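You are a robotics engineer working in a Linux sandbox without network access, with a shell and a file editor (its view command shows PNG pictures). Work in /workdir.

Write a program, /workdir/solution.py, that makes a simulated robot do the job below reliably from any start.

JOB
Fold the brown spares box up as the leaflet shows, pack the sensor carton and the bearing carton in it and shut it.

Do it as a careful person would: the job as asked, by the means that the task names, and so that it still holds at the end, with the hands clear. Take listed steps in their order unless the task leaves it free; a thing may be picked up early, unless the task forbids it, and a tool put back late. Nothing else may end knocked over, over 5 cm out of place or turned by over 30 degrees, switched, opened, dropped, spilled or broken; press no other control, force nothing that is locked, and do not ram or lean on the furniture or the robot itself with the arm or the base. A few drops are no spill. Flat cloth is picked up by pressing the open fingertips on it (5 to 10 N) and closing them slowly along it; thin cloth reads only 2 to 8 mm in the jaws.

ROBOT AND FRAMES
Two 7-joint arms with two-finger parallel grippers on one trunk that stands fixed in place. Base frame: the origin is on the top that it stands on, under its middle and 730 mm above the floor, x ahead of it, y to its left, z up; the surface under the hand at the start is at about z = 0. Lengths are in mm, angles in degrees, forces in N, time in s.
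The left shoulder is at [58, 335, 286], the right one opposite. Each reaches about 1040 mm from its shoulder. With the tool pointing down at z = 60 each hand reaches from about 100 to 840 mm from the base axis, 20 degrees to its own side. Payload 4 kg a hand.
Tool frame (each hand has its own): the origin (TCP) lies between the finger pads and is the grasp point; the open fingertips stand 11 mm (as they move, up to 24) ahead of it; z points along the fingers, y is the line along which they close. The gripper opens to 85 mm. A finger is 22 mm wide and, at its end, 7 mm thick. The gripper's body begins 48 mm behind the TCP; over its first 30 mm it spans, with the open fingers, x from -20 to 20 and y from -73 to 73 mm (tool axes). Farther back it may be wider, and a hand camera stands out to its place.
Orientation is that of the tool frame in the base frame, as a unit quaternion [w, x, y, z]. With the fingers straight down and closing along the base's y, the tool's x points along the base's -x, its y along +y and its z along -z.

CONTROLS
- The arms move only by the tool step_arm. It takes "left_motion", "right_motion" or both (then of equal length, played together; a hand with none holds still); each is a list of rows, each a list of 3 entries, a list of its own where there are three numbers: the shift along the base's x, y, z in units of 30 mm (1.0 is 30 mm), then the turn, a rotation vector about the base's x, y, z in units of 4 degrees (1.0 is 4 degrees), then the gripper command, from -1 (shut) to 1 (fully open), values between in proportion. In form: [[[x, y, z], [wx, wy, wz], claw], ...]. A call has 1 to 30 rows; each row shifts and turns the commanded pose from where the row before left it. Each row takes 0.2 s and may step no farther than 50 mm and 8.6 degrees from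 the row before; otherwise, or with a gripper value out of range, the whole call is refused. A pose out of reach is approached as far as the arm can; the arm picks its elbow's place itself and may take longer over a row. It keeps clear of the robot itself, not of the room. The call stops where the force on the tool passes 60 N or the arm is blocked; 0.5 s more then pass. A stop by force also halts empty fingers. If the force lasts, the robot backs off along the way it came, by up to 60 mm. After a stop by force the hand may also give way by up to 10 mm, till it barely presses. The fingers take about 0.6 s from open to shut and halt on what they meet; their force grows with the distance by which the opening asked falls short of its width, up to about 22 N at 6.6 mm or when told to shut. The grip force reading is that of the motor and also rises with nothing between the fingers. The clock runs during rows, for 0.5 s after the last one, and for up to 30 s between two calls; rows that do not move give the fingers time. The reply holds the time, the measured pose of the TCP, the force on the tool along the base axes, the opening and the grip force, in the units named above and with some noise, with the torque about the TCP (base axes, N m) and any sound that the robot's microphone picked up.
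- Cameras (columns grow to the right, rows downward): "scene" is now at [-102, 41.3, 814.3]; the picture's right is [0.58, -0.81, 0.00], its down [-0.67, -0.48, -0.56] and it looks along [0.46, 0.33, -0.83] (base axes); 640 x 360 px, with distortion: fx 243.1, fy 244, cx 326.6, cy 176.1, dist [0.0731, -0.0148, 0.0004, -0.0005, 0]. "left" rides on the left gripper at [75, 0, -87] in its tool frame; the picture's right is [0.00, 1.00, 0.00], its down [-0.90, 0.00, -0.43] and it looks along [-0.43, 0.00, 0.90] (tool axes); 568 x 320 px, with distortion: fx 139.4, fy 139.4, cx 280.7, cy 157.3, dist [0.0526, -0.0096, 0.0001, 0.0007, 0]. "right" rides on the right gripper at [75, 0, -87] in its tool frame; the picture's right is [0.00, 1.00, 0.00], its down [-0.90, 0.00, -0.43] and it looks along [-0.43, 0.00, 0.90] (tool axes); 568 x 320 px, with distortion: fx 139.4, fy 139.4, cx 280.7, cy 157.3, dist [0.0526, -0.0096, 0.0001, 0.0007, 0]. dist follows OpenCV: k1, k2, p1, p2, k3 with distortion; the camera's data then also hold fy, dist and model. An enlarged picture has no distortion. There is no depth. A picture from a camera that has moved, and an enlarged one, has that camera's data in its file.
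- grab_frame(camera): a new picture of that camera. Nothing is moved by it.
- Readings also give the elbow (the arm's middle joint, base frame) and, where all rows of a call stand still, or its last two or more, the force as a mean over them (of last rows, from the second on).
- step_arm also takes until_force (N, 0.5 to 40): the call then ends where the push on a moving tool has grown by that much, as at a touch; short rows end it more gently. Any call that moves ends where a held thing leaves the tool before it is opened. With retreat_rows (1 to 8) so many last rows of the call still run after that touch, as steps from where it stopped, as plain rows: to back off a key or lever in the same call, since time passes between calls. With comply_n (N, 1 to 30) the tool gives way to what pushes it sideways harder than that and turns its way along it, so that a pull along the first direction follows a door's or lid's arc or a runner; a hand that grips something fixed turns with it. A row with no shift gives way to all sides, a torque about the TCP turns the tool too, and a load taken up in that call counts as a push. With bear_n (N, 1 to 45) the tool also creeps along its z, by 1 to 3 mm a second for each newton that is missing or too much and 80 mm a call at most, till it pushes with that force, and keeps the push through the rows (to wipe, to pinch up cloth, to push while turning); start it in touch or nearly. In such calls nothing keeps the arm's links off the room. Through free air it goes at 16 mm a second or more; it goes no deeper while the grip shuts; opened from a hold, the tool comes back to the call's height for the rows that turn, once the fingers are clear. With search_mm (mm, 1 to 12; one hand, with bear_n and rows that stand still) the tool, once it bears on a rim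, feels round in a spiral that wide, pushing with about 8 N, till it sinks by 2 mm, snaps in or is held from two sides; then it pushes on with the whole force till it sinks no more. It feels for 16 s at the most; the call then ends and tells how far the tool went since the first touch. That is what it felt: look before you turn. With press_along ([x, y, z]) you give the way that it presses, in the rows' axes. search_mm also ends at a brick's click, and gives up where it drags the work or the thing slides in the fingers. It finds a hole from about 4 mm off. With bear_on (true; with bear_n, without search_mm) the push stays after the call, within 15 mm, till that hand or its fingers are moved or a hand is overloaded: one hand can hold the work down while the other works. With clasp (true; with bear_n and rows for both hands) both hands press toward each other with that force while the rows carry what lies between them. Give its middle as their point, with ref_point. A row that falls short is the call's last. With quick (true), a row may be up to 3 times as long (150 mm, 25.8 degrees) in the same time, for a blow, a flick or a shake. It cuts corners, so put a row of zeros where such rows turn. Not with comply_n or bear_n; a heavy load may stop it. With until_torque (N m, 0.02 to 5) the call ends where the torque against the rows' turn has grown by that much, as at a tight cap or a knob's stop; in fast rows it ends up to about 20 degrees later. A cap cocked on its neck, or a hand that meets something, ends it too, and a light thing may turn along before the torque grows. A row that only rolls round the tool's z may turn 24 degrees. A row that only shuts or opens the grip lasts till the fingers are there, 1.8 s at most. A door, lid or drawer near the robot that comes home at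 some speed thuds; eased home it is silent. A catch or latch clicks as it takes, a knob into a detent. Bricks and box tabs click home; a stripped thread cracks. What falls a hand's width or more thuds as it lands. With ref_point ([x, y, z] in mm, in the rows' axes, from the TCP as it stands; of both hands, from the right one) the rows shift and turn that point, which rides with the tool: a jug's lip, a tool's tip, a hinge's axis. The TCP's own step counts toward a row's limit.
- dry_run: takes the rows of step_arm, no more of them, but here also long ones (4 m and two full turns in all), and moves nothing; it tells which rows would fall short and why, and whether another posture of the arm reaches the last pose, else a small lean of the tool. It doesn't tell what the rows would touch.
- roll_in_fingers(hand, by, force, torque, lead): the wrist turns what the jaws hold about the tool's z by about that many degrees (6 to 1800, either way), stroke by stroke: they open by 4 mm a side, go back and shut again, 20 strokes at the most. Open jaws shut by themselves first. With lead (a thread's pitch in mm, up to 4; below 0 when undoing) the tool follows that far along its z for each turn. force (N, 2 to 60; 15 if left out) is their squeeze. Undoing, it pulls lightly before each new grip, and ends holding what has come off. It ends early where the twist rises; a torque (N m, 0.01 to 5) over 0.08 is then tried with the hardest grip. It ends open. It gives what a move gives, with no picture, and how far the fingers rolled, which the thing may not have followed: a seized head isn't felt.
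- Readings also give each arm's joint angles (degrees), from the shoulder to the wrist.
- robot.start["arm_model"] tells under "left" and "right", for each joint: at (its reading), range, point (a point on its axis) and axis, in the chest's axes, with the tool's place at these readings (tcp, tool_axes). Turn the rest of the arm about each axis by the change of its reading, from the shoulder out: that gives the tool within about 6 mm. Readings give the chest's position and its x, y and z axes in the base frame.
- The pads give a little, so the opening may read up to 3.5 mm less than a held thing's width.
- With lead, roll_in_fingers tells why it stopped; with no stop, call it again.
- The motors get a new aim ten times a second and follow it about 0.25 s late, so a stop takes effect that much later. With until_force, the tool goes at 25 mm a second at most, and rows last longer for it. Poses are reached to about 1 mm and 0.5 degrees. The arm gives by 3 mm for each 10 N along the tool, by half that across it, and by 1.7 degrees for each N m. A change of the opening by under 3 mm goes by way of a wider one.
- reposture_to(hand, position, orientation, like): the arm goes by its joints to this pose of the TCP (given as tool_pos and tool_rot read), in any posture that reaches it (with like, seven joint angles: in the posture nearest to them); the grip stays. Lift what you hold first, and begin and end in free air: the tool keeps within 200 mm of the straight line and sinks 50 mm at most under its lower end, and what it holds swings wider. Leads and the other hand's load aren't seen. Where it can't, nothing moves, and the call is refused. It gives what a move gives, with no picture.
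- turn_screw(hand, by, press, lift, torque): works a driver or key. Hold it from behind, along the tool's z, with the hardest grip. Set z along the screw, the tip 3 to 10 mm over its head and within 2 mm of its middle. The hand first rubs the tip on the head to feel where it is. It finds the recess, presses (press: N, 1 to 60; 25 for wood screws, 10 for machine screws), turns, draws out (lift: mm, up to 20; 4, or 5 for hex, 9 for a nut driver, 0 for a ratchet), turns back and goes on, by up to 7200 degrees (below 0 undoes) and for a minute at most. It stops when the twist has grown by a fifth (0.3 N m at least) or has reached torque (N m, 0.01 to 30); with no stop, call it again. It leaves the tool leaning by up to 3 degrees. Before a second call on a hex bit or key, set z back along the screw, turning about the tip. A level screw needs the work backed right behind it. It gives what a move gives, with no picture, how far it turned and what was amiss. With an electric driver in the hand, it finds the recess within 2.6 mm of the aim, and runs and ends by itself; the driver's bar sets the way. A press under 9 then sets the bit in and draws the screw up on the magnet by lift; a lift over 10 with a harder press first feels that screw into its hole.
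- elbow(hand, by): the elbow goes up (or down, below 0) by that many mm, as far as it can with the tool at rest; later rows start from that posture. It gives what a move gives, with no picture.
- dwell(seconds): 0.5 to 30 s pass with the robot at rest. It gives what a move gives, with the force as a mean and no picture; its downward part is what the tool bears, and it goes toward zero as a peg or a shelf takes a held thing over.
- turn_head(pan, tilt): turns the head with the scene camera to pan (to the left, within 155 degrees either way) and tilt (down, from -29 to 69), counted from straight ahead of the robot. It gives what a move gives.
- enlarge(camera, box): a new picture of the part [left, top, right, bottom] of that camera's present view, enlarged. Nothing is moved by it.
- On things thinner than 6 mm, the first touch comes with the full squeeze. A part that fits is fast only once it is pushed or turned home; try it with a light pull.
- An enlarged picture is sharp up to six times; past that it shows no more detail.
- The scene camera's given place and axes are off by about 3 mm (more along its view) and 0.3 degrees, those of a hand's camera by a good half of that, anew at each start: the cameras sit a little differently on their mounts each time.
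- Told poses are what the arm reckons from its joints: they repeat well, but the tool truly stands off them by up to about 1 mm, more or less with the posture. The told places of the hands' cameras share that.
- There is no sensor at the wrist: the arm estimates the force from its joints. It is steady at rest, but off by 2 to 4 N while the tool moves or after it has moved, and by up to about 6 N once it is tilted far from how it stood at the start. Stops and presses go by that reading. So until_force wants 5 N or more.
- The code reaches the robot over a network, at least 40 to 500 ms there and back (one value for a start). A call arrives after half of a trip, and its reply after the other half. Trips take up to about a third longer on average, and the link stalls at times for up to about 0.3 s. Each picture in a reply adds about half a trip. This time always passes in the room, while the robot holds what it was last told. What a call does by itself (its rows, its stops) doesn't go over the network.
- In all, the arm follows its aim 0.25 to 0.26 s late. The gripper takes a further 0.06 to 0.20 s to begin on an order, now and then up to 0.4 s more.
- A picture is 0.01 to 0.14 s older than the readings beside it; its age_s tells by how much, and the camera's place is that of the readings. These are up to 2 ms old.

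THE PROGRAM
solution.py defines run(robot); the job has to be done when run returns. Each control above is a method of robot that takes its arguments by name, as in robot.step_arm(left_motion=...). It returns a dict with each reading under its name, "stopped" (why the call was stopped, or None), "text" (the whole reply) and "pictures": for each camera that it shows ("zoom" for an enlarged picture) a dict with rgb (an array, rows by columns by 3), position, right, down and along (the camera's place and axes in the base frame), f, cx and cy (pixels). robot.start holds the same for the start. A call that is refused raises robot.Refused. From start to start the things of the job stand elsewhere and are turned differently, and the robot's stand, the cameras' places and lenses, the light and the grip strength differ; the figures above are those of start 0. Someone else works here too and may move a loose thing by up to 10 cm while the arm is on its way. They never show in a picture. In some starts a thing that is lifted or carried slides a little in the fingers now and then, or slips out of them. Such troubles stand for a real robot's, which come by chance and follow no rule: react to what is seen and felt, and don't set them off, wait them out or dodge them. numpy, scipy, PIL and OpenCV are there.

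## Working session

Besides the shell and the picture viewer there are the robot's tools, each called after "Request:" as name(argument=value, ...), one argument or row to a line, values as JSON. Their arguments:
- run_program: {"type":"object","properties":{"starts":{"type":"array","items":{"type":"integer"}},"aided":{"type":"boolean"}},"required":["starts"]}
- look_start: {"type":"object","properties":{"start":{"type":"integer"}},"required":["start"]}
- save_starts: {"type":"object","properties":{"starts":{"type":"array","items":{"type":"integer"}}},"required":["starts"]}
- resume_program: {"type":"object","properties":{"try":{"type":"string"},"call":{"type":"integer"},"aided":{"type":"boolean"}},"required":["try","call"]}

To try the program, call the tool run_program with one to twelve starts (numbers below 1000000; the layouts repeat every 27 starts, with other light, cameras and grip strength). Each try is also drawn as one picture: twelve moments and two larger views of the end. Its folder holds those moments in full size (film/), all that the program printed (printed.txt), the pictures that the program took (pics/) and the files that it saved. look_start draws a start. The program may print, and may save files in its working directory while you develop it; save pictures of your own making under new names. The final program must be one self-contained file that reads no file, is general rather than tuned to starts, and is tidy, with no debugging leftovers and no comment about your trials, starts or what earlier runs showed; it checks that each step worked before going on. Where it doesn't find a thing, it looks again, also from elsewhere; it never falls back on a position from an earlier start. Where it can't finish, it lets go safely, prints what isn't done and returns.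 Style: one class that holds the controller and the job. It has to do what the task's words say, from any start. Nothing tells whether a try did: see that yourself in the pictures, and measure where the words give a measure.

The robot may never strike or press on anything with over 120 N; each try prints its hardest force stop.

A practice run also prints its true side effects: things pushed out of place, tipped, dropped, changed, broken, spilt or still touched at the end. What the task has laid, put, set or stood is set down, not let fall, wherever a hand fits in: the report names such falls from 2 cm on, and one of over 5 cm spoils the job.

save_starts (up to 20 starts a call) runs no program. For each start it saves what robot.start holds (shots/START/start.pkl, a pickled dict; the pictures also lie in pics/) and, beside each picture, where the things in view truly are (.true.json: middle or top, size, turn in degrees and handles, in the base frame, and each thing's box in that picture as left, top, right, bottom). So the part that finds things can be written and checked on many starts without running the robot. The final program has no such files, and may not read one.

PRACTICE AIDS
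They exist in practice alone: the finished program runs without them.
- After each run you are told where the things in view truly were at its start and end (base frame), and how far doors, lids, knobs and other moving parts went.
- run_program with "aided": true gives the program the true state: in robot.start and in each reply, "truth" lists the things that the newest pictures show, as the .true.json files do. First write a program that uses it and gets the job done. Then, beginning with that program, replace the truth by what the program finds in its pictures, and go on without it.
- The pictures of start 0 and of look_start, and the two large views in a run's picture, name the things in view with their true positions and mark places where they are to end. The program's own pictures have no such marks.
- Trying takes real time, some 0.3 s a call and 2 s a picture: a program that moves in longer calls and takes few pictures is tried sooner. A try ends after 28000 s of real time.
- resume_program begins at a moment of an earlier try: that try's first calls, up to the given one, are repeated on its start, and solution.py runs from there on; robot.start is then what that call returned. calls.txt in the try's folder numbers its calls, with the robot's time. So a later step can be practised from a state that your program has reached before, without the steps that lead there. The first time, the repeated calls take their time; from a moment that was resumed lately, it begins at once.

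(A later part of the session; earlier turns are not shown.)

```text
truly, at the start (base frame, mm): brown spares box middle [298.0, 419.0, 2.0], turned 115.0 degrees; sensor carton middle [373.0, 620.0, 10.0], turned 67.0 degrees; brown spares box inside top [297.0, 419.0, 3.0], turned 115.0 degrees; bearing carton middle [174.0, 605.0, 10.0], turned 67.0 degrees; blue plug middle [199.0, 785.0, 6.0], turned -90.0 degrees; yellow plug middle [154.0, 795.0, 6.0], turned -90.0 degrees; grey plug middle [109.0, 782.0, 6.0], turned 90.0 degrees; green plug middle [64.0, 791.0, 6.0], turned -90.0 degrees; orange t-shirt middle [265.0, -102.0, 13.0], its own corners (two of the hem, then the upper outer ends) [[434.0, 63.0, 16.0], [442.0, -277.0, 8.0], [223.0, -230.0, 1.0], [125.0, 86.0, 5.0]], the middle of its top edge [162.0, -194.0, 2.0], 55% lying open; brown spares box right front ear middle [335.0, 558.0, 2.0], turned to -0.0 degrees (shut 90.0, open 0.0); brown spares box right side middle [252.0, 519.0, 2.0], turned to 0.0 degrees (shut 90.0, open 0.0); brown spares box right back ear middle [170.0, 481.0, 2.0], turned to 0.0 degrees (shut 90.0, open 0.0); brown spares box left back ear middle [263.0, 282.0, 2.0], turned to 0.0 degrees (shut 90.0, open 0.0); brown spares box left side middle [345.0, 319.0, 2.0], turned to 0.0 degrees (shut 90.0, open 0.0); brown spares box left lid wing middle [179.0, 254.0, 2.0], turned to 0.0 degrees (shut 90.0, open 0.0)
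truly, at the end (base frame, mm): brown spares box middle [391.0, 257.0, 2.0], turned 105.0 degrees; sensor carton middle [416.0, 263.0, 13.0], turned 104.0 degrees; brown spares box inside top [389.0, 257.0, 3.0], turned 105.0 degrees; bearing carton middle [359.0, 250.0, 13.0], turned -76.0 degrees; brown spares box right lid wing middle [366.0, 332.0, 31.0], turned to 100.8 degrees (shut 90.0, open 0.0); brown spares box right side middle [368.0, 341.0, 25.0], turned to 90.2 degrees (shut 90.0, open 0.0); brown spares box right back ear middle [314.0, 298.0, 25.0], turned to 89.4 degrees (shut 90.0, open 0.0); brown spares box lid middle [384.0, 255.0, 48.0], turned to 93.3 degrees (shut 90.0, open 0.0); brown spares box back wall middle [326.0, 239.0, 25.0], turned to 87.4 degrees (shut 90.0, open 0.0); brown spares box wall top middle [452.0, 274.0, 49.0], turned to 88.4 degrees (shut 90.0, open 0.0); brown spares box lid flap middle [444.0, 272.0, 28.0], turned to 86.3 degrees (shut 90.0, open 0.0); brown spares box inner wall middle [448.0, 273.0, 26.0], turned to 90.8 degrees (shut 90.0, open 0.0); brown spares box front wall middle [455.0, 275.0, 25.0], turned to 89.4 degrees (shut 90.0, open 0.0); brown spares box left lid wing middle [408.0, 179.0, 30.0], turned to 96.8 degrees (shut 90.0, open 0.0); brown spares box left side middle [414.0, 174.0, 25.0], turned to 89.3 degrees (shut 90.0, open 0.0); brown spares box left back ear middle [346.0, 182.0, 25.0], turned to 89.4 degrees (shut 90.0, open 0.0)
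truly, parts that move: brown spares box right front ear turns from 90 (shut) to 0 (open) degrees: -0 at the start, -75 to 144.3 on the way, 89.6 at the end; brown spares box right side turns from 90 (shut) to 0 (open) degrees: 0 at the start, 0 to 159.7 on the way, 90.2 at the end; brown spares box right back ear turns from 90 (shut) to 0 (open) degrees: 0 at the start, -74.9 to 152.4 on the way, 89.4 at the end; brown spares box left back ear turns from 90 (shut) to 0 (open) degrees: 0 at the start, -73.5 to 141.4 on the way, 89.4 at the end; brown spares box left side turns from 90 (shut) to 0 (open) degrees: 0 at the start, 0 to 159.3 on the way, 89.3 at the end; brown spares box left lid wing turns from 90 (shut) to 0 (open) degrees: 0 at the start, 0 to 172 on the way, 96.8 at the end; brown spares box front wall turns from 90 (shut) to 0 (open) degrees: -0 at the start, -0.1 to 90.6 on the way, 89.4 at the end; brown spares box wall top turns from 90 (shut) to 0 (open) degrees: -0 at the start, -1.2 to 98.6 on the way, 88.4 at the end
The box is folded, packed and shut.

start 106: the program ran to its end; ended at 292 s after 167 calls; force stops 0; side effects: none; picture: runs/058_start106/film.png
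truly, at the start (base frame, mm): brown spares box middle [233.0, 223.0, 2.0], turned 139.0 degrees; sensor carton middle [359.0, 444.0, 10.0], turned 22.0 degrees; brown spares box inside top [232.0, 222.0, 3.0], turned 139.0 degrees; bearing carton middle [361.0, 539.0, 10.0], turned -98.0 degrees; brown spares box inner wall middle [327.0, 332.0, 2.0], turned to 0.0 degrees (shut 90.0, open 0.0); brown spares box left back ear middle [258.0, 83.0, 2.0], turned to -0.0 degrees (shut 90.0, open 0.0); brown spares box wall top middle [309.0, 312.0, 2.0], turned to 0.0 degrees (shut 90.0, open 0.0); brown spares box left side middle [316.0, 151.0, 2.0], turned to -0.0 degrees (shut 90.0, open 0.0); brown spares box front wall middle [292.0, 292.0, 2.0], turned to -0.0 degrees (shut 90.0, open 0.0); brown spares box left lid wing middle [192.0, 23.0, 3.0], turned to 0.0 degrees (shut 90.0, open 0.0); brown spares box left front ear middle [377.0, 221.0, 2.0], turned to -0.0 degrees (shut 90.0, open 0.0); brown spares box right front ear middle [210.0, 365.0, 2.0], turned to 0.0 degrees (shut 90.0, open 0.0); brown spares box back wall middle [174.0, 155.0, 2.0], turned to 0.4 degrees (shut 90.0, open 0.0); orange t-shirt middle [265.0, -202.0, 13.0], its own corners (two of the hem, then the upper outer ends) [[434.0, -37.0, 15.0], [442.0, -377.0, 8.0], [223.0, -330.0, 1.0], [125.0, -13.0, 7.0]], the middle of its top edge [162.0, -294.0, 2.0], 55% lying open; blue plug middle [199.0, 685.0, 6.0], turned -90.0 degrees; brown spares box lid middle [119.0, 90.0, 3.0], turned to 0.3 degrees (shut 90.0, open 0.0)
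truly, at the end (base frame, mm): brown spares box middle [248.0, 367.0, 2.0], turned 80.0 degrees; sensor carton middle [290.0, 489.0, 10.0], turned 28.0 degrees; brown spares box inside top [246.0, 367.0, 3.0], turned 80.0 degrees; bearing carton middle [361.0, 539.0, 10.0], turned -98.0 degrees; brown spares box wall top middle [311.0, 356.0, 48.0], turned to 93.2 degrees (shut 90.0, open 0.0); brown spares box right side middle [263.0, 452.0, 25.0], turned to 90.5 degrees (shut 90.0, open 0.0); brown spares box right front ear middle [320.0, 412.0, 25.0], turned to 89.6 degrees (shut 90.0, open 0.0); brown spares box inner wall middle [307.0, 357.0, 25.0], turned to 86.0 degrees (shut 90.0, open 0.0); brown spares box front wall middle [314.0, 356.0, 25.0], turned to 89.4 degrees (shut 90.0, open 0.0); brown spares box right back ear middle [184.0, 483.0, 25.0], turned to -41.3 degrees (shut 90.0, open 0.0); brown spares box left side middle [233.0, 282.0, 25.0], turned to 90.2 degrees (shut 90.0, open 0.0); brown spares box back wall middle [159.0, 382.0, 2.0], turned to 0.0 degrees (shut 90.0, open 0.0); brown spares box left back ear middle [148.0, 279.0, 25.0], turned to -40.1 degrees (shut 90.0, open 0.0); brown spares box lid middle [75.0, 397.0, 2.0], turned to -0.0 degrees (shut 90.0, open 0.0); brown spares box right lid wing middle [89.0, 495.0, 2.0], turned to 0.0 degrees (shut 90.0, open 0.0); brown spares box left lid wing middle [56.0, 299.0, 2.0], turned to 0.1 degrees (shut 90.0, open 0.0)
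truly, parts that move: brown spares box inner wall turns from 90 (shut) to 0 (open) degrees: 0 at the start, -0.2 to 109.7 on the way, 86 at the end; brown spares box left back ear turns from 90 (shut) to 0 (open) degrees: -0 at the start, -73.3 to 1.3 on the way, -40.1 at the end; brown spares box wall top turns from 90 (shut) to 0 (open) degrees: 0 at the start, -0.3 to 98.4 on the way, 93.2 at the end; brown spares box left side turns from 90 (shut) to 0 (open) degrees: -0 at the start, -0.1 to 159.2 on the way, 90.2 at the end; brown spares box front wall turns from 90 (shut) to 0 (open) degrees: -0 at the start, -0 to 90.7 on the way, 89.4 at the end; brown spares box left lid wing turns from 90 (shut) to 0 (open) degrees: 0 at the start, 0 to 0.1 on the way, 0.1 at the end; brown spares box left front ear turns from 90 (shut) to 0 (open) degrees: -0 at the start, -73.4 to 144.8 on the way, 89.6 at the end; brown spares box right front ear turns from 90 (shut) to 0 (open) degrees: 0 at the start, -75.2 to 139.9 on the way, 89.6 at the end
Stopped: the right hand could not get to its place. Not done: fold the back ears in, crease the wings and the flap, raise the back wall, pack the sensor carton, pack the bearing carton, shut the lid.

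start 107: the program ran to its end; ended at 660 s after 351 calls; force stops 0; side effects: none; picture: runs/058_start107/film.png
truly, at the start (base frame, mm): brown spares box middle [245.0, 416.0, 2.0], turned 79.0 degrees; sensor carton middle [368.0, 609.0, 10.0], turned -178.0 degrees; brown spares box inside top [244.0, 416.0, 3.0], turned 79.0 degrees; bearing carton middle [191.0, 590.0, 10.0], turned -96.0 degrees; blue plug middle [199.0, 785.0, 6.0], turned -90.0 degrees; yellow plug middle [154.0, 795.0, 6.0], turned -90.0 degrees; grey plug middle [109.0, 782.0, 6.0], turned 90.0 degrees; green plug middle [64.0, 791.0, 6.0], turned -90.0 degrees; orange t-shirt middle [265.0, -102.0, 13.0], its own corners (two of the hem, then the upper outer ends) [[434.0, 64.0, 16.0], [442.0, -277.0, 8.0], [223.0, -230.0, 1.0], [125.0, 86.0, 5.0]], the middle of its top edge [162.0, -194.0, 2.0], 55% lying open; brown spares box right back ear middle [179.0, 541.0, 2.0], turned to 0.0 degrees (shut 90.0, open 0.0); brown spares box right lid wing middle [90.0, 548.0, 2.0], turned to 0.0 degrees (shut 90.0, open 0.0); brown spares box right side middle [267.0, 524.0, 2.0], turned to 0.0 degrees (shut 90.0, open 0.0); brown spares box right front ear middle [357.0, 506.0, 2.0], turned to -0.0 degrees (shut 90.0, open 0.0); brown spares box left front ear middle [314.0, 290.0, 2.0], turned to -0.0 degrees (shut 90.0, open 0.0); brown spares box back wall middle [157.0, 433.0, 2.0], turned to -0.0 degrees (shut 90.0, open 0.0)
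truly, at the end (base frame, mm): brown spares box middle [389.0, 255.0, 2.0], turned 105.0 degrees; sensor carton middle [411.0, 261.0, 13.0], turned 105.0 degrees; brown spares box inside top [387.0, 255.0, 3.0], turned 105.0 degrees; bearing carton middle [361.0, 248.0, 13.0], turned -76.0 degrees; brown spares box right lid wing middle [364.0, 330.0, 31.0], turned to 101.0 degrees (shut 90.0, open 0.0); brown spares box right side middle [366.0, 339.0, 25.0], turned to 90.2 degrees (shut 90.0, open 0.0); brown spares box right back ear middle [312.0, 296.0, 25.0], turned to 89.4 degrees (shut 90.0, open 0.0); brown spares box lid middle [382.0, 253.0, 48.0], turned to 93.0 degrees (shut 90.0, open 0.0); brown spares box back wall middle [324.0, 237.0, 25.0], turned to 87.4 degrees (shut 90.0, open 0.0); brown spares box wall top middle [450.0, 272.0, 49.0], turned to 90.8 degrees (shut 90.0, open 0.0); brown spares box lid flap middle [442.0, 270.0, 29.0], turned to 86.6 degrees (shut 90.0, open 0.0); brown spares box inner wall middle [447.0, 271.0, 25.0], turned to 88.3 degrees (shut 90.0, open 0.0); brown spares box front wall middle [453.0, 273.0, 25.0], turned to 89.4 degrees (shut 90.0, open 0.0); brown spares box left lid wing middle [406.0, 177.0, 31.0], turned to 97.0 degrees (shut 90.0, open 0.0); brown spares box left side middle [412.0, 172.0, 25.0], turned to 89.4 degrees (shut 90.0, open 0.0); brown spares box left back ear middle [344.0, 180.0, 25.0], turned to 89.4 degrees (shut 90.0, open 0.0)
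truly, parts that move: brown spares box right back ear turns from 90 (shut) to 0 (open) degrees: 0 at the start, -75.5 to 152.7 on the way, 89.4 at the end; brown spares box right lid wing turns from 90 (shut) to 0 (open) degrees: 0 at the start, 0 to 172 on the way, 101 at the end; brown spares box right side turns from 90 (shut) to 0 (open) degrees: 0 at the start, 0 to 159.9 on the way, 90.2 at the end; brown spares box right front ear turns from 90 (shut) to 0 (open) degrees: -0 at the start, -75.6 to 145.3 on the way, 89.6 at the end; brown spares box left front ear turns from 90 (shut) to 0 (open) degrees: -0 at the start, -73.5 to 142.5 on the way, 89.6 at the end; brown spares box back wall turns from 90 (shut) to 0 (open) degrees: -0 at the start, -0.2 to 90.6 on the way, 87.4 at the end; brown spares box front wall turns from 90 (shut) to 0 (open) degrees: -0 at the start, -0.1 to 90.6 on the way, 89.4 at the end; brown spares box wall top turns from 90 (shut) to 0 (open) degrees: -0 at the start, -0.7 to 98.6 on the way, 90.8 at the end
The box is folded, packed and shut.

start 108: the program ran to its end; ended at 761 s after 347 calls; force stops 0; side effects: none; picture: runs/058_start108/film.png
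truly, at the start (base frame, mm): brown spares box middle [349.0, 406.0, 2.0], turned 110.0 degrees; sensor carton middle [360.0, 631.0, 10.0], turned 164.0 degrees; brown spares box inside top [347.0, 406.0, 3.0], turned 110.0 degrees; bearing carton middle [250.0, 593.0, 10.0], turned -62.0 degrees; brown spares box right front ear middle [398.0, 541.0, 2.0], turned to -0.0 degrees (shut 90.0, open 0.0); brown spares box right side middle [311.0, 510.0, 2.0], turned to 0.0 degrees (shut 90.0, open 0.0); brown spares box inner wall middle [484.0, 455.0, 2.0], turned to -0.0 degrees (shut 90.0, open 0.0); brown spares box wall top middle [459.0, 446.0, 2.0], turned to -0.0 degrees (shut 90.0, open 0.0); brown spares box front wall middle [434.0, 437.0, 2.0], turned to -0.0 degrees (shut 90.0, open 0.0); brown spares box right back ear middle [227.0, 479.0, 2.0], turned to 0.0 degrees (shut 90.0, open 0.0); orange t-shirt middle [265.0, -102.0, 13.0], its own corners (two of the hem, then the upper outer ends) [[434.0, 63.0, 16.0], [442.0, -277.0, 8.0], [223.0, -230.0, 1.0], [125.0, 86.0, 5.0]], the middle of its top edge [162.0, -194.0, 2.0], 55% lying open; blue plug middle [199.0, 785.0, 6.0], turned -90.0 degrees; brown spares box left back ear middle [302.0, 272.0, 2.0], turned to 0.0 degrees (shut 90.0, open 0.0); brown spares box left side middle [387.0, 303.0, 2.0], turned to 0.0 degrees (shut 90.0, open 0.0); brown spares box back wall middle [264.0, 375.0, 2.0], turned to -0.0 degrees (shut 90.0, open 0.0); brown spares box left lid wing middle [216.0, 252.0, 2.0], turned to 0.0 degrees (shut 90.0, open 0.0)
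truly, at the end (base frame, mm): brown spares box middle [391.0, 259.0, 2.0], turned 106.0 degrees; sensor carton middle [416.0, 263.0, 13.0], turned 104.0 degrees; brown spares box inside top [390.0, 258.0, 3.0], turned 106.0 degrees; bearing carton middle [365.0, 249.0, 13.0], turned -75.0 degrees; brown spares box right lid wing middle [366.0, 333.0, 32.0], turned to 101.3 degrees (shut 90.0, open 0.0); brown spares box right side middle [368.0, 342.0, 25.0], turned to 90.5 degrees (shut 90.0, open 0.0); brown spares box right back ear middle [314.0, 299.0, 25.0], turned to 89.4 degrees (shut 90.0, open 0.0); brown spares box lid middle [384.0, 257.0, 49.0], turned to 92.4 degrees (shut 90.0, open 0.0); brown spares box back wall middle [326.0, 241.0, 25.0], turned to 87.3 degrees (shut 90.0, open 0.0); brown spares box wall top middle [452.0, 276.0, 49.0], turned to 88.7 degrees (shut 90.0, open 0.0); brown spares box lid flap middle [444.0, 274.0, 30.0], turned to 87.2 degrees (shut 90.0, open 0.0); brown spares box inner wall middle [449.0, 275.0, 26.0], turned to 90.4 degrees (shut 90.0, open 0.0); brown spares box front wall middle [456.0, 277.0, 25.0], turned to 89.4 degrees (shut 90.0, open 0.0); brown spares box left lid wing middle [409.0, 181.0, 31.0], turned to 96.7 degrees (shut 90.0, open 0.0); brown spares box left side middle [415.0, 175.0, 25.0], turned to 89.2 degrees (shut 90.0, open 0.0); brown spares box left back ear middle [346.0, 184.0, 25.0], turned to 89.4 degrees (shut 90.0, open 0.0)
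truly, parts that move: brown spares box right front ear turns from 90 (shut) to 0 (open) degrees: -0 at the start, -75.2 to 138.4 on the way, 89.6 at the end; brown spares box right side turns from 90 (shut) to 0 (open) degrees: 0 at the start, 0 to 159.8 on the way, 90.5 at the end; brown spares box inner wall turns from 90 (shut) to 0 (open) degrees: -0 at the start, -0.9 to 108.8 on the way, 90.4 at the end; brown spares box wall top turns from 90 (shut) to 0 (open) degrees: -0 at the start, -1.1 to 98.6 on the way, 88.7 at the end; brown spares box front wall turns from 90 (shut) to 0 (open) degrees: -0 at the start, -0.1 to 90.7 on the way, 89.4 at the end; brown spares box right back ear turns from 90 (shut) to 0 (open) degrees: 0 at the start, -75.2 to 151.4 on the way, 89.4 at the end; brown spares box left back ear turns from 90 (shut) to 0 (open) degrees: 0 at the start, -73 to 142.1 on the way, 89.4 at the end; brown spares box left side turns from 90 (shut) to 0 (open) degrees: 0 at the start, -0.1 to 159.1 on the way, 89.2 at the end
The box is folded, packed and shut.

start 109: the program ran to its end; ended at 725 s after 339 calls; force stops 0; side effects: none; picture: runs/058_start109/film.png
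truly, at the start (base frame, mm): brown spares box middle [325.0, 319.0, 2.0], turned 103.0 degrees; sensor carton middle [428.0, 523.0, 10.0], turned -90.0 degrees; brown spares box inside top [323.0, 318.0, 3.0], turned 103.0 degrees; bearing carton middle [224.0, 538.0, 10.0], turned -60.0 degrees; brown spares box left side middle [350.0, 211.0, 2.0], turned to 0.0 degrees (shut 90.0, open 0.0); brown spares box left back ear middle [263.0, 191.0, 2.0], turned to 0.0 degrees (shut 90.0, open 0.0); brown spares box left front ear middle [440.0, 233.0, 2.0], turned to -0.0 degrees (shut 90.0, open 0.0); brown spares box right front ear middle [389.0, 447.0, 2.0], turned to -0.0 degrees (shut 90.0, open 0.0); brown spares box right side middle [299.0, 426.0, 2.0], turned to 0.0 degrees (shut 90.0, open 0.0); brown spares box left lid wing middle [174.0, 181.0, 2.0], turned to 0.0 degrees (shut 90.0, open 0.0); orange t-shirt middle [265.0, -202.0, 13.0], its own corners (two of the hem, then the upper outer ends) [[434.0, -37.0, 16.0], [442.0, -377.0, 8.0], [223.0, -330.0, 1.0], [125.0, -14.0, 5.0]], the middle of its top edge [162.0, -294.0, 2.0], 55% lying open; brown spares box right back ear middle [212.0, 405.0, 2.0], turned to 0.0 degrees (shut 90.0, open 0.0); brown spares box front wall middle [412.0, 339.0, 2.0], turned to -0.0 degrees (shut 90.0, open 0.0); brown spares box wall top middle [439.0, 346.0, 2.0], turned to -0.0 degrees (shut 90.0, open 0.0); brown spares box back wall middle [237.0, 298.0, 2.0], turned to -0.0 degrees (shut 90.0, open 0.0); brown spares box inner wall middle [464.0, 352.0, 2.0], turned to -0.0 degrees (shut 90.0, open 0.0)
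truly, at the end (base frame, mm): brown spares box middle [393.0, 257.0, 2.0], turned 105.0 degrees; sensor carton middle [415.0, 262.0, 13.0], turned -75.0 degrees; brown spares box inside top [392.0, 257.0, 3.0], turned 105.0 degrees; bearing carton middle [367.0, 248.0, 13.0], turned -75.0 degrees; brown spares box right lid wing middle [368.0, 332.0, 31.0], turned to 101.1 degrees (shut 90.0, open 0.0); brown spares box right side middle [370.0, 340.0, 25.0], turned to 90.2 degrees (shut 90.0, open 0.0); brown spares box right back ear middle [316.0, 298.0, 25.0], turned to 89.4 degrees (shut 90.0, open 0.0); brown spares box lid middle [386.0, 255.0, 48.0], turned to 93.1 degrees (shut 90.0, open 0.0); brown spares box back wall middle [328.0, 239.0, 25.0], turned to 87.4 degrees (shut 90.0, open 0.0); brown spares box wall top middle [454.0, 274.0, 49.0], turned to 88.6 degrees (shut 90.0, open 0.0); brown spares box lid flap middle [446.0, 272.0, 28.0], turned to 86.5 degrees (shut 90.0, open 0.0); brown spares box inner wall middle [451.0, 273.0, 26.0], turned to 90.5 degrees (shut 90.0, open 0.0); brown spares box front wall middle [458.0, 275.0, 25.0], turned to 89.4 degrees (shut 90.0, open 0.0); brown spares box left lid wing middle [410.0, 178.0, 30.0], turned to 94.5 degrees (shut 90.0, open 0.0); brown spares box left side middle [416.0, 173.0, 25.0], turned to 89.3 degrees (shut 90.0, open 0.0); brown spares box left back ear middle [348.0, 182.0, 25.0], turned to 89.4 degrees (shut 90.0, open 0.0)
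truly, parts that move: brown spares box left side turns from 90 (shut) to 0 (open) degrees: 0 at the start, 0 to 159.4 on the way, 89.3 at the end; brown spares box left back ear turns from 90 (shut) to 0 (open) degrees: 0 at the start, -73.9 to 141.1 on the way, 89.4 at the end; brown spares box left front ear turns from 90 (shut) to 0 (open) degrees: -0 at the start, -73.9 to 144.1 on the way, 89.6 at the end; brown spares box right front ear turns from 90 (shut) to 0 (open) degrees: -0 at the start, -75.8 to 141.7 on the way, 89.6 at the end; brown spares box right side turns from 90 (shut) to 0 (open) degrees: 0 at the start, 0 to 160 on the way, 90.2 at the end; brown spares box left lid wing turns from 90 (shut) to 0 (open) degrees: 0 at the start, 0 to 172 on the way, 94.5 at the end; brown spares box right back ear turns from 90 (shut) to 0 (open) degrees: 0 at the start, -75.7 to 148.9 on the way, 89.4 at the end; brown spares box front wall turns from 90 (shut) to 0 (open) degrees: -0 at the start, -0 to 90.6 on the way, 89.4 at the end
The box is folded, packed and shut.
```

View /workdir/runs/058_start106/film.png

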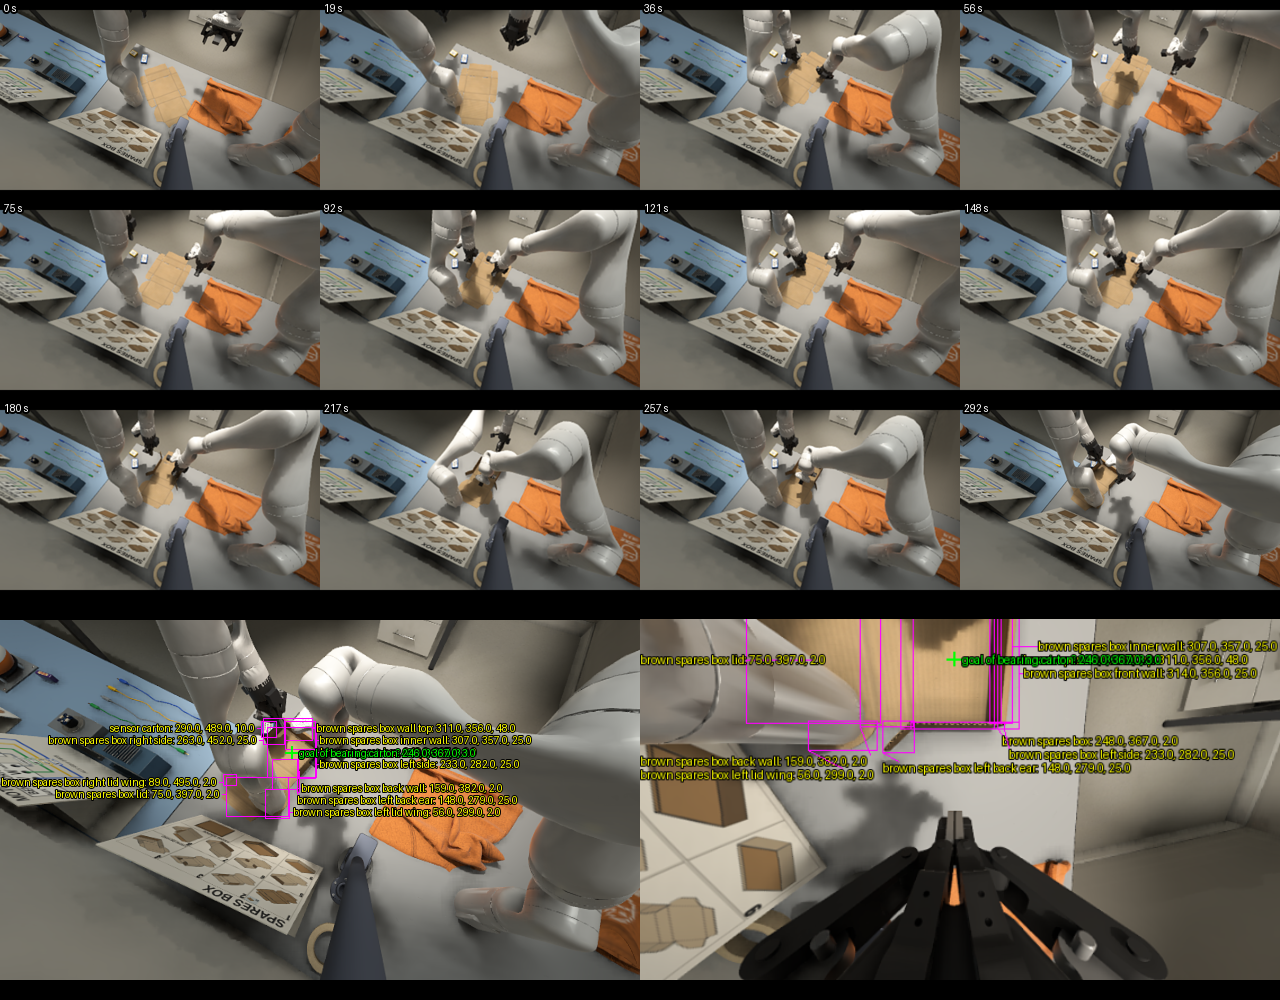

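```bash
cd /workdir; cp solution.py dev/solution_058.py; awk '{printf "%s:%s%s ", $1, int($2), substr($4,1,1)}' runs/058_start106/calls.txt; echo; ls runs/058_start106/pics | grep png | tr '\n' ' '; ls runs/058_start106/film; ls -d runs/*start25 runs/*start52; grep -h "best_place\|slide_to\|drag" runs/049_start52/log.txt | sed 's/l:F.*@/@/' | cut -c1-120
```

```text
1:5s 2:5g 3:5g 4:8e 5:11s 6:12s 7:16s 8:18s 9:18g 10:19g 11:19e 12:22s 13:23s 14:29s 15:31s 16:32g 17:32g 18:32e 19:35s 20:37s 21:38s 22:41s 23:41g 24:41g 25:42e 26:45s 27:49s 28:49g 29:52s 30:52g 31:55s 32:56g 33:57s 34:58g 35:60s 36:63s 37:63g 38:68s 39:69g 40:72s 41:72g 42:74s 43:74g 44:76s 45:76g 46:79s 47:80s 48:81s 49:81g 50:83s 51:85s 52:90s 53:91d 54:93s 55:93s 56:94s 57:99s 58:102s 59:108d 60:109s 61:111s 62:112s 63:113g 64:114s 65:117s 66:117g 67:119s 68:120s 69:121s 70:121g 71:123s 72:125s 73:130s 74:131d 75:133s 76:133s 77:134s 78:140s 79:142s 80:148d 81:150s 82:151s 83:153s 84:153g 85:155s 86:160s 87:165d 88:167s 89:169s 90:169g 91:172s 92:174s 93:175s 94:177s 95:177g 96:179s 97:181s 98:182s 99:182g 100:184s 101:188s 102:193d 103:196s 104:197s 105:198g 106:200s 107:203s 108:204s 109:204g 110:206s 111:210s 112:211s 113:212s 114:212g 115:215s 116:217s 117:218s 118:219s 119:221s 120:223s 121:224s 122:226s 123:227s 124:229s 125:230s 126:232s 127:233s 128:234s 129:235s 130:237s 131:238s 132:240s 133:242s 134:243s 135:246s 136:247s 137:248s 138:251s 139:252s 140:254s 141:254g 142:256s 143:260s 144:260g 145:261s 146:262g 147:265s 148:266s 149:270s 150:271s 151:272g 152:274s 153:275s 154:275s 155:276g 156:278s 157:279s 158:280s 159:280g 160:282s 161:283s 162:284s 163:285s 164:286s 165:288s 166:289s 167:291s 
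000_left.png 000_right.png 000_scene.png 003_left.png 004_right.png 005_zoom.png 012_left.png 013_right.png 014_zoom.png 021_left.png 022_right.png 023_zoom.png 030_left.png 031_right.png 032_zoom.png 036_left.png 038_left.png 041_left.png 043_left.png 047_right.png 050_right.png 052_right.png 055_right.png 057_left.png 062_left.png 080_left.png 084_right.png 089_right.png 106_right.png 114_right.png 119_left.png 124_left.png 131_left.png 136_left.png 141_left.png 171_left.png 175_right.png 177_left.png 183_right.png 187_right.png 191_right.png 00_0s.png
01_19s.png
02_36s.png
03_56s.png
04_75s.png
05_92s.png
06_121s.png
07_148s.png
08_180s.png
09_217s.png
10_257s.png
11_292s.png
runs/037_start25
runs/038_start25
runs/049_start52
   4    5s best_place . . . -> [350 235  90] @[233.  223.4 139.4] t0
   7   17s drag . -> None @[262.8 247.8 114.2] t0
  11   19s best_place . . . -> [350 235  90] @[263.  248.  113.9] t0
  14   28s drag . -> None @[337.2 246.2  86.7] t0
  18   30s best_place . . . -> [350 235  90] @[337.2 245.8  86.7] t0
  21   36s drag . -> None @[346.8 239.8  90. ] t0
  25   39s best_place . . . -> [350 235  90] @[347.2 238.8  90. ] t0
 140  239s best_place . . . -> [402. 245.  92.] @[352.2 246.4  89.7] t0
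 150  252s slide_to . -> None @[401.4 247.8  91.7] t0
 243  423s best_place . . . 15 -> [387. 255. 105.] @[405.2 252.6  92. ] t0
 253  435s slide_to . -> None @[385.8 256.2 105. ] t0
```

```bash
cd /workdir && ls && ls dev && cmp solution.py dev/solution_058.py && wc -l solution.py && ls runs | tail -20
```

```text
dev
pics
runs
shots
solution.py
start0
arms.py
base.py
build.sh
fake.py
geo.py
hooks.py
job.py
maps.py
mech.py
mech_033.py
mkresume.py
off.py
parts
parts_036
parts_038
parts_045
parts_049
parts_052
parts_058
roll.py
solution_058.py
stats.py
sub.py
t_start.py
tail.py
vis.py
x.py
x_drag.py
x_lock.py
x_shirt.py
1174 solution.py
052_start75
052_start76
052_start77
052_start78
052_start80
053_start71
054_start71
055_start71
056_start77
057_start78
058_start100
058_start101
058_start102
058_start103
058_start104
058_start105
058_start106
058_start107
058_start108
058_start109
```

```bash
cd /workdir && cat dev/parts/a_geometry.py
```

```text
"""Folds the flat spares box, packs the two cartons in it and shuts the lid.

Box frame: the origin is the middle of the base, U runs across the box and V
from its front towards the lid. The box is worked on with its front pointing
away from the robot, so that +U is the left hand's side. Lengths are in mm,
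angles in degrees, forces in N. A hinge angle is 0 where the card lies flat.
"""
import re
from contextlib import suppress
from types import SimpleNamespace

import cv2
import numpy as np
from scipy.optimize import least_squares
from scipy.spatial.transform import Rotation

U, V, UP = np.eye(3)
HANDS = ('left', 'right')
OTHER = {'left': 'right', 'right': 'left'}
SIGN = {'left': 1, 'right': -1}

# The robot.
SHOULDER = {'left': np.array([60., 330., 285.]), 'right': np.array([60., -330., 285.])}
WRIST_TO_TIP = 334
WRIST_NEAREST, WRIST_FARTHEST = 252, 720    # from the arm's own column and shoulder
COLUMN_CLEARANCE = 135                      # of the right wrist from the left column
CLEAR_OF_MAST = 45                          # least x of the right wrist
FREE_SPOT = np.array([440., 450., 260.])    # where the left arm has room to change its posture
USUAL_POSTURE = [-18, 25, 0, 80, 0, 75, 18]  # its joint angles there
CAMERA = (75, 0, -87)                       # in the tool frame
OPEN = 85
FINGER_HALF_WIDTH = 11
BENCH = (120, 440, 50, 470)                 # x and y limits of what both hands reach
DRAG_GAIN = (1.12, 1.12, 1.8)               # the fingers' x, y and turn for each unit of the blank's
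MAP, MAP_STEP = (80, 640, -100, 800), 4     # limits and grain of the map of the table

# The cartons: length, width, height, rim colour and place along V in the box.
CARTONS = {'sensor carton': (72, 44, 19, 'blue', -23),
           'bearing carton': (50, 40, 20, 'yellow', 28)}

# The blank. Panel: parent, point on the hinge, way to the free edge, corners.
CARD = 3.0
WALL_TOP = 50.5
PANELS = {
    'base': (None, (0, 0), V, [(-86.3, -66.5), (86.3, -66.5), (86.3, 66.5), (-86.3, 66.5)]),
    'front wall': ('base', (0, -66.5), -V, [(-87, -66.5), (87, -66.5), (87, -114.5), (-87, -114.5)]),
    'wall top': ('front wall', (0, -114.5), -V, [(-82.5, -114.5), (82.5, -114.5), (82.5, -121), (-82.5, -121)]),
    'inner wall': ('wall top', (0, -121), -V, [(-82.5, -121), (82.5, -121), (82, -165.5), (-82, -165.5)]),
    'back wall': ('base', (0, 66.5), V, [(-87, 66.5), (87, 66.5), (87, 113.5), (-87, 113.5)]),
    'lid': ('back wall', (0, 113.5), V, [(-82.5, 113.5), (82.5, 113.5), (82.5, 237.5), (-82.5, 237.5)]),
    'flap': ('lid', (0, 238), V, [(-77.5, 237.5), (77.5, 237.5), (65.5, 276), (-65.5, 276)]),
}
FRONT_ROLLED = {'front wall': 89.5, 'wall top': 86, 'inner wall': 94}
FRONT_SPRUNG = {'front wall': 45, 'wall top': 55, 'inner wall': 45}
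FRONT_EAR = np.array([(89.5, -63), (131.5, -63), (131.5, -103), (122, -123), (89.5, -123)])
BACK_EAR = np.array([(89.5, 63), (131.5, 63), (131.5, 98), (122, 117.5), (89.5, 117.5)])
TAB = np.array([(32, -165.5), (65, -165.5), (65, -168.5), (32, -168.5)])
WING = np.array([(82, 119.5), (90, 122), (99, 128), (110, 142), (121, 163), (121, 215), (82, 231)])
for _hand, _k in SIGN.items():
    PANELS[f'{_hand} side'] = ('base', (86.3 * _k, 0), U * _k,
                               np.array([(86.3, -63), (133.5, -63), (133.5, 63), (86.3, 63)]) * (_k, 1))
    PANELS[f'{_hand} front ear'] = (f'{_hand} side', (0, -63), -V, FRONT_EAR * (_k, 1))
    PANELS[f'{_hand} back ear'] = (f'{_hand} side', (0, 63), V, BACK_EAR * (_k, 1))
    PANELS[f'{_hand} tab'] = ('inner wall', (0, -165.5), -V, TAB * (_k, 1))
    PANELS[f'{_hand} wing'] = ('lid', (82 * _k, 0), U * _k, WING * (_k, 1))

# The way of the fingertip that rolls the front wall: V, height, the hand's lean and its opening.
FRONT_ROLL = [(-152, 5, 33, 50), (-140, 22, 33, 50), (-117, 45, 36, 50), (-92, 64, 42, 50), (-68, 74, 48, 50),
              (-47, 73, 54, 46), (-35, 60, 43, 46), (-32, 44, 25, 40), (-34.5, 34, 17, 36), (-39.5, 27, 12, 30),
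              (-45, 22, 7, 24), (-39, 12, 0, 29), (-43, 11, 0, 25), (-55, 11, 0, 10)]


# ------------------------------------------------------------------ geometry

def sin(angle):
    return np.sin(np.radians(angle))


def cos(angle):
    return np.cos(np.radians(angle))


def wrap(angle):
    return (angle + 180) % 360 - 180


def azimuth(vector):
    return np.degrees(np.arctan2(vector[1], vector[0]))


def turn(axis, angle):
    """The rotation about a unit axis."""
    return Rotation.from_rotvec(np.multiply(axis, angle), degrees=True).as_matrix()


def place(pose, points):
    """Points of a thing at (x, y, yaw) in the base frame. Several poses give a table of points."""
    x, y, yaw = np.asarray(pose, float).T[..., None] if np.ndim(pose) > 1 else pose
    u, v, z = np.asarray(points, float).T
    across = x + u * cos(yaw) - v * sin(yaw)
    return np.stack([across, y + u * sin(yaw) + v * cos(yaw), z + 0 * across], -1)


def unplace(pose, points):
    return (points - np.array([pose[0], pose[1], 0])) @ turn(UP, pose[2])


def attitude(camera, lean=(0, 0)):
    """A downward tool with its camera at that azimuth and its wrist leaning that way."""
    return turn(np.cross(UP, [lean[0], lean[1], 0]), 1) @ turn(UP, camera) @ np.diag([1., -1., -1.])


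def camera_and_lean(axes):
    """The inverse of attitude()."""
    back = -axes[:, 2]
    level = np.hypot(back[0], back[1])
    lean = back[:2] / max(level, 1e-9) * np.degrees(np.arctan2(level, back[2]))
    return azimuth(turn(np.cross(UP, [*lean, 0]), -1) @ axes[:, 0]), lean


def finger_length(opening):
    """How far the fingertips stand ahead of the TCP."""
    return np.sqrt(57.5 ** 2 - (opening / 2 - 5.5) ** 2) - 33.3


def touching(point, axes, contact=None, opening=None):
    """The goal (TCP, axes, opening) that brings a contact point of the tool, by default its tip, to a point."""
    contact = [0, 0, finger_length(opening or 0)] if contact is None else contact
    return np.asarray(point, float) - axes @ contact, axes, opening


def reachable_lean(hand, tip, lean=(0, 0)):
    """That lean, changed as far as it takes to keep the wrist within the arm's range."""
    wrist = tip[:2] + WRIST_TO_TIP * np.radians(lean) - SHOULDER[hand][:2]
    radius = np.linalg.norm(wrist)
    missing = np.clip(radius, WRIST_NEAREST + 8, WRIST_FARTHEST - 20) - radius
    return lean + np.degrees(missing / WRIST_TO_TIP) * wrist / radius


def pressing_on(hand, point):
    """The goal at which the shut fingers press on a point of a thing hard enough to slide it."""
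    axes = attitude(0, reachable_lean(hand, point, [0, 12 * SIGN[hand]]))
    corner = FINGER_HALF_WIDTH * abs(axes[2, 0]) + 6 * abs(axes[2, 1])
    return touching(point + UP * (corner - 5), axes, opening=0)


def toe(axes, facing):
    """The lowest corner of that broad face of the shut fingers which looks against facing."""
    return [-FINGER_HALF_WIDTH * np.sign(axes[:, 0] @ facing),
            -6 * np.clip(20 * axes[2, 1], -1, 1), finger_length(0)]


def on_lid(u, wall, lid, along, off=CARD / 2):
    """A point on the outside of the lid, that far along it from its hinge."""
    slope = wall + lid
    return np.array([u, 66.5 + 47 * cos(wall) + along * cos(slope) + off * sin(slope),
                     CARD / 2 + 47 * sin(wall) + along * sin(slope) - off * cos(slope)])


def slabs(angles):
    """The corners of every panel in the box frame, as [face, corner, xyz]."""
    frames, result = {None: (np.eye(3), np.zeros(3))}, []
    for name, (parent, hinge, outward, corners) in PANELS.items():
        axes, origin = frames[parent]
        hinge = np.array([*hinge, CARD / 2])
        bend = turn(np.cross(outward, UP), angles.get(name, 0))
        axes, origin = frames[name] = axes @ bend, origin + axes @ (hinge - bend @ hinge)
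        result.append(np.array([[(u, v, z) for u, v in corners] for z in (0, CARD)]) @ axes.T + origin)
    return result


def footprint(angles, margin):
    """Points on the table that ring the box at a margin."""
    plan = np.zeros((800, 800), np.uint8)
    for slab in slabs(angles):
        cv2.fillConvexPoly(plan, cv2.convexHull((slab.reshape(-1, 3)[:, :2] + 400).astype(np.int32)), 1)
    near = cv2.distanceTransform(1 - plan, cv2.DIST_L2, 3) <= margin
    ring = cv2.findContours(near.astype(np.uint8), cv2.RETR_EXTERNAL, cv2.CHAIN_APPROX_NONE)[0][0]
    return np.pad(ring[::14, 0] - 400., ((0, 0), (0, 1)))


def table_grid(x0, x1, y0, y1, step):
    """Points on the table, as [x, y, xyz]."""
    x, y = np.meshgrid(np.arange(x0, x1 + step / 2, step), np.arange(y0, y1 + step / 2, step), indexing='ij')
    return np.stack([x, y, np.zeros_like(x)], -1).astype(float)


def map_cells(points):
    """The column and row of points in the map of the table."""
    return (points[..., 1::-1] - [MAP[2], MAP[0]]) / MAP_STEP


def carton_corners(name, pose):
    length, width, *_ = CARTONS[name]
    return place(pose, np.array([(1, 1, 0), (1, -1, 0), (-1, -1, 0), (-1, 1, 0)]) * (length / 2, width / 2, 0))
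```

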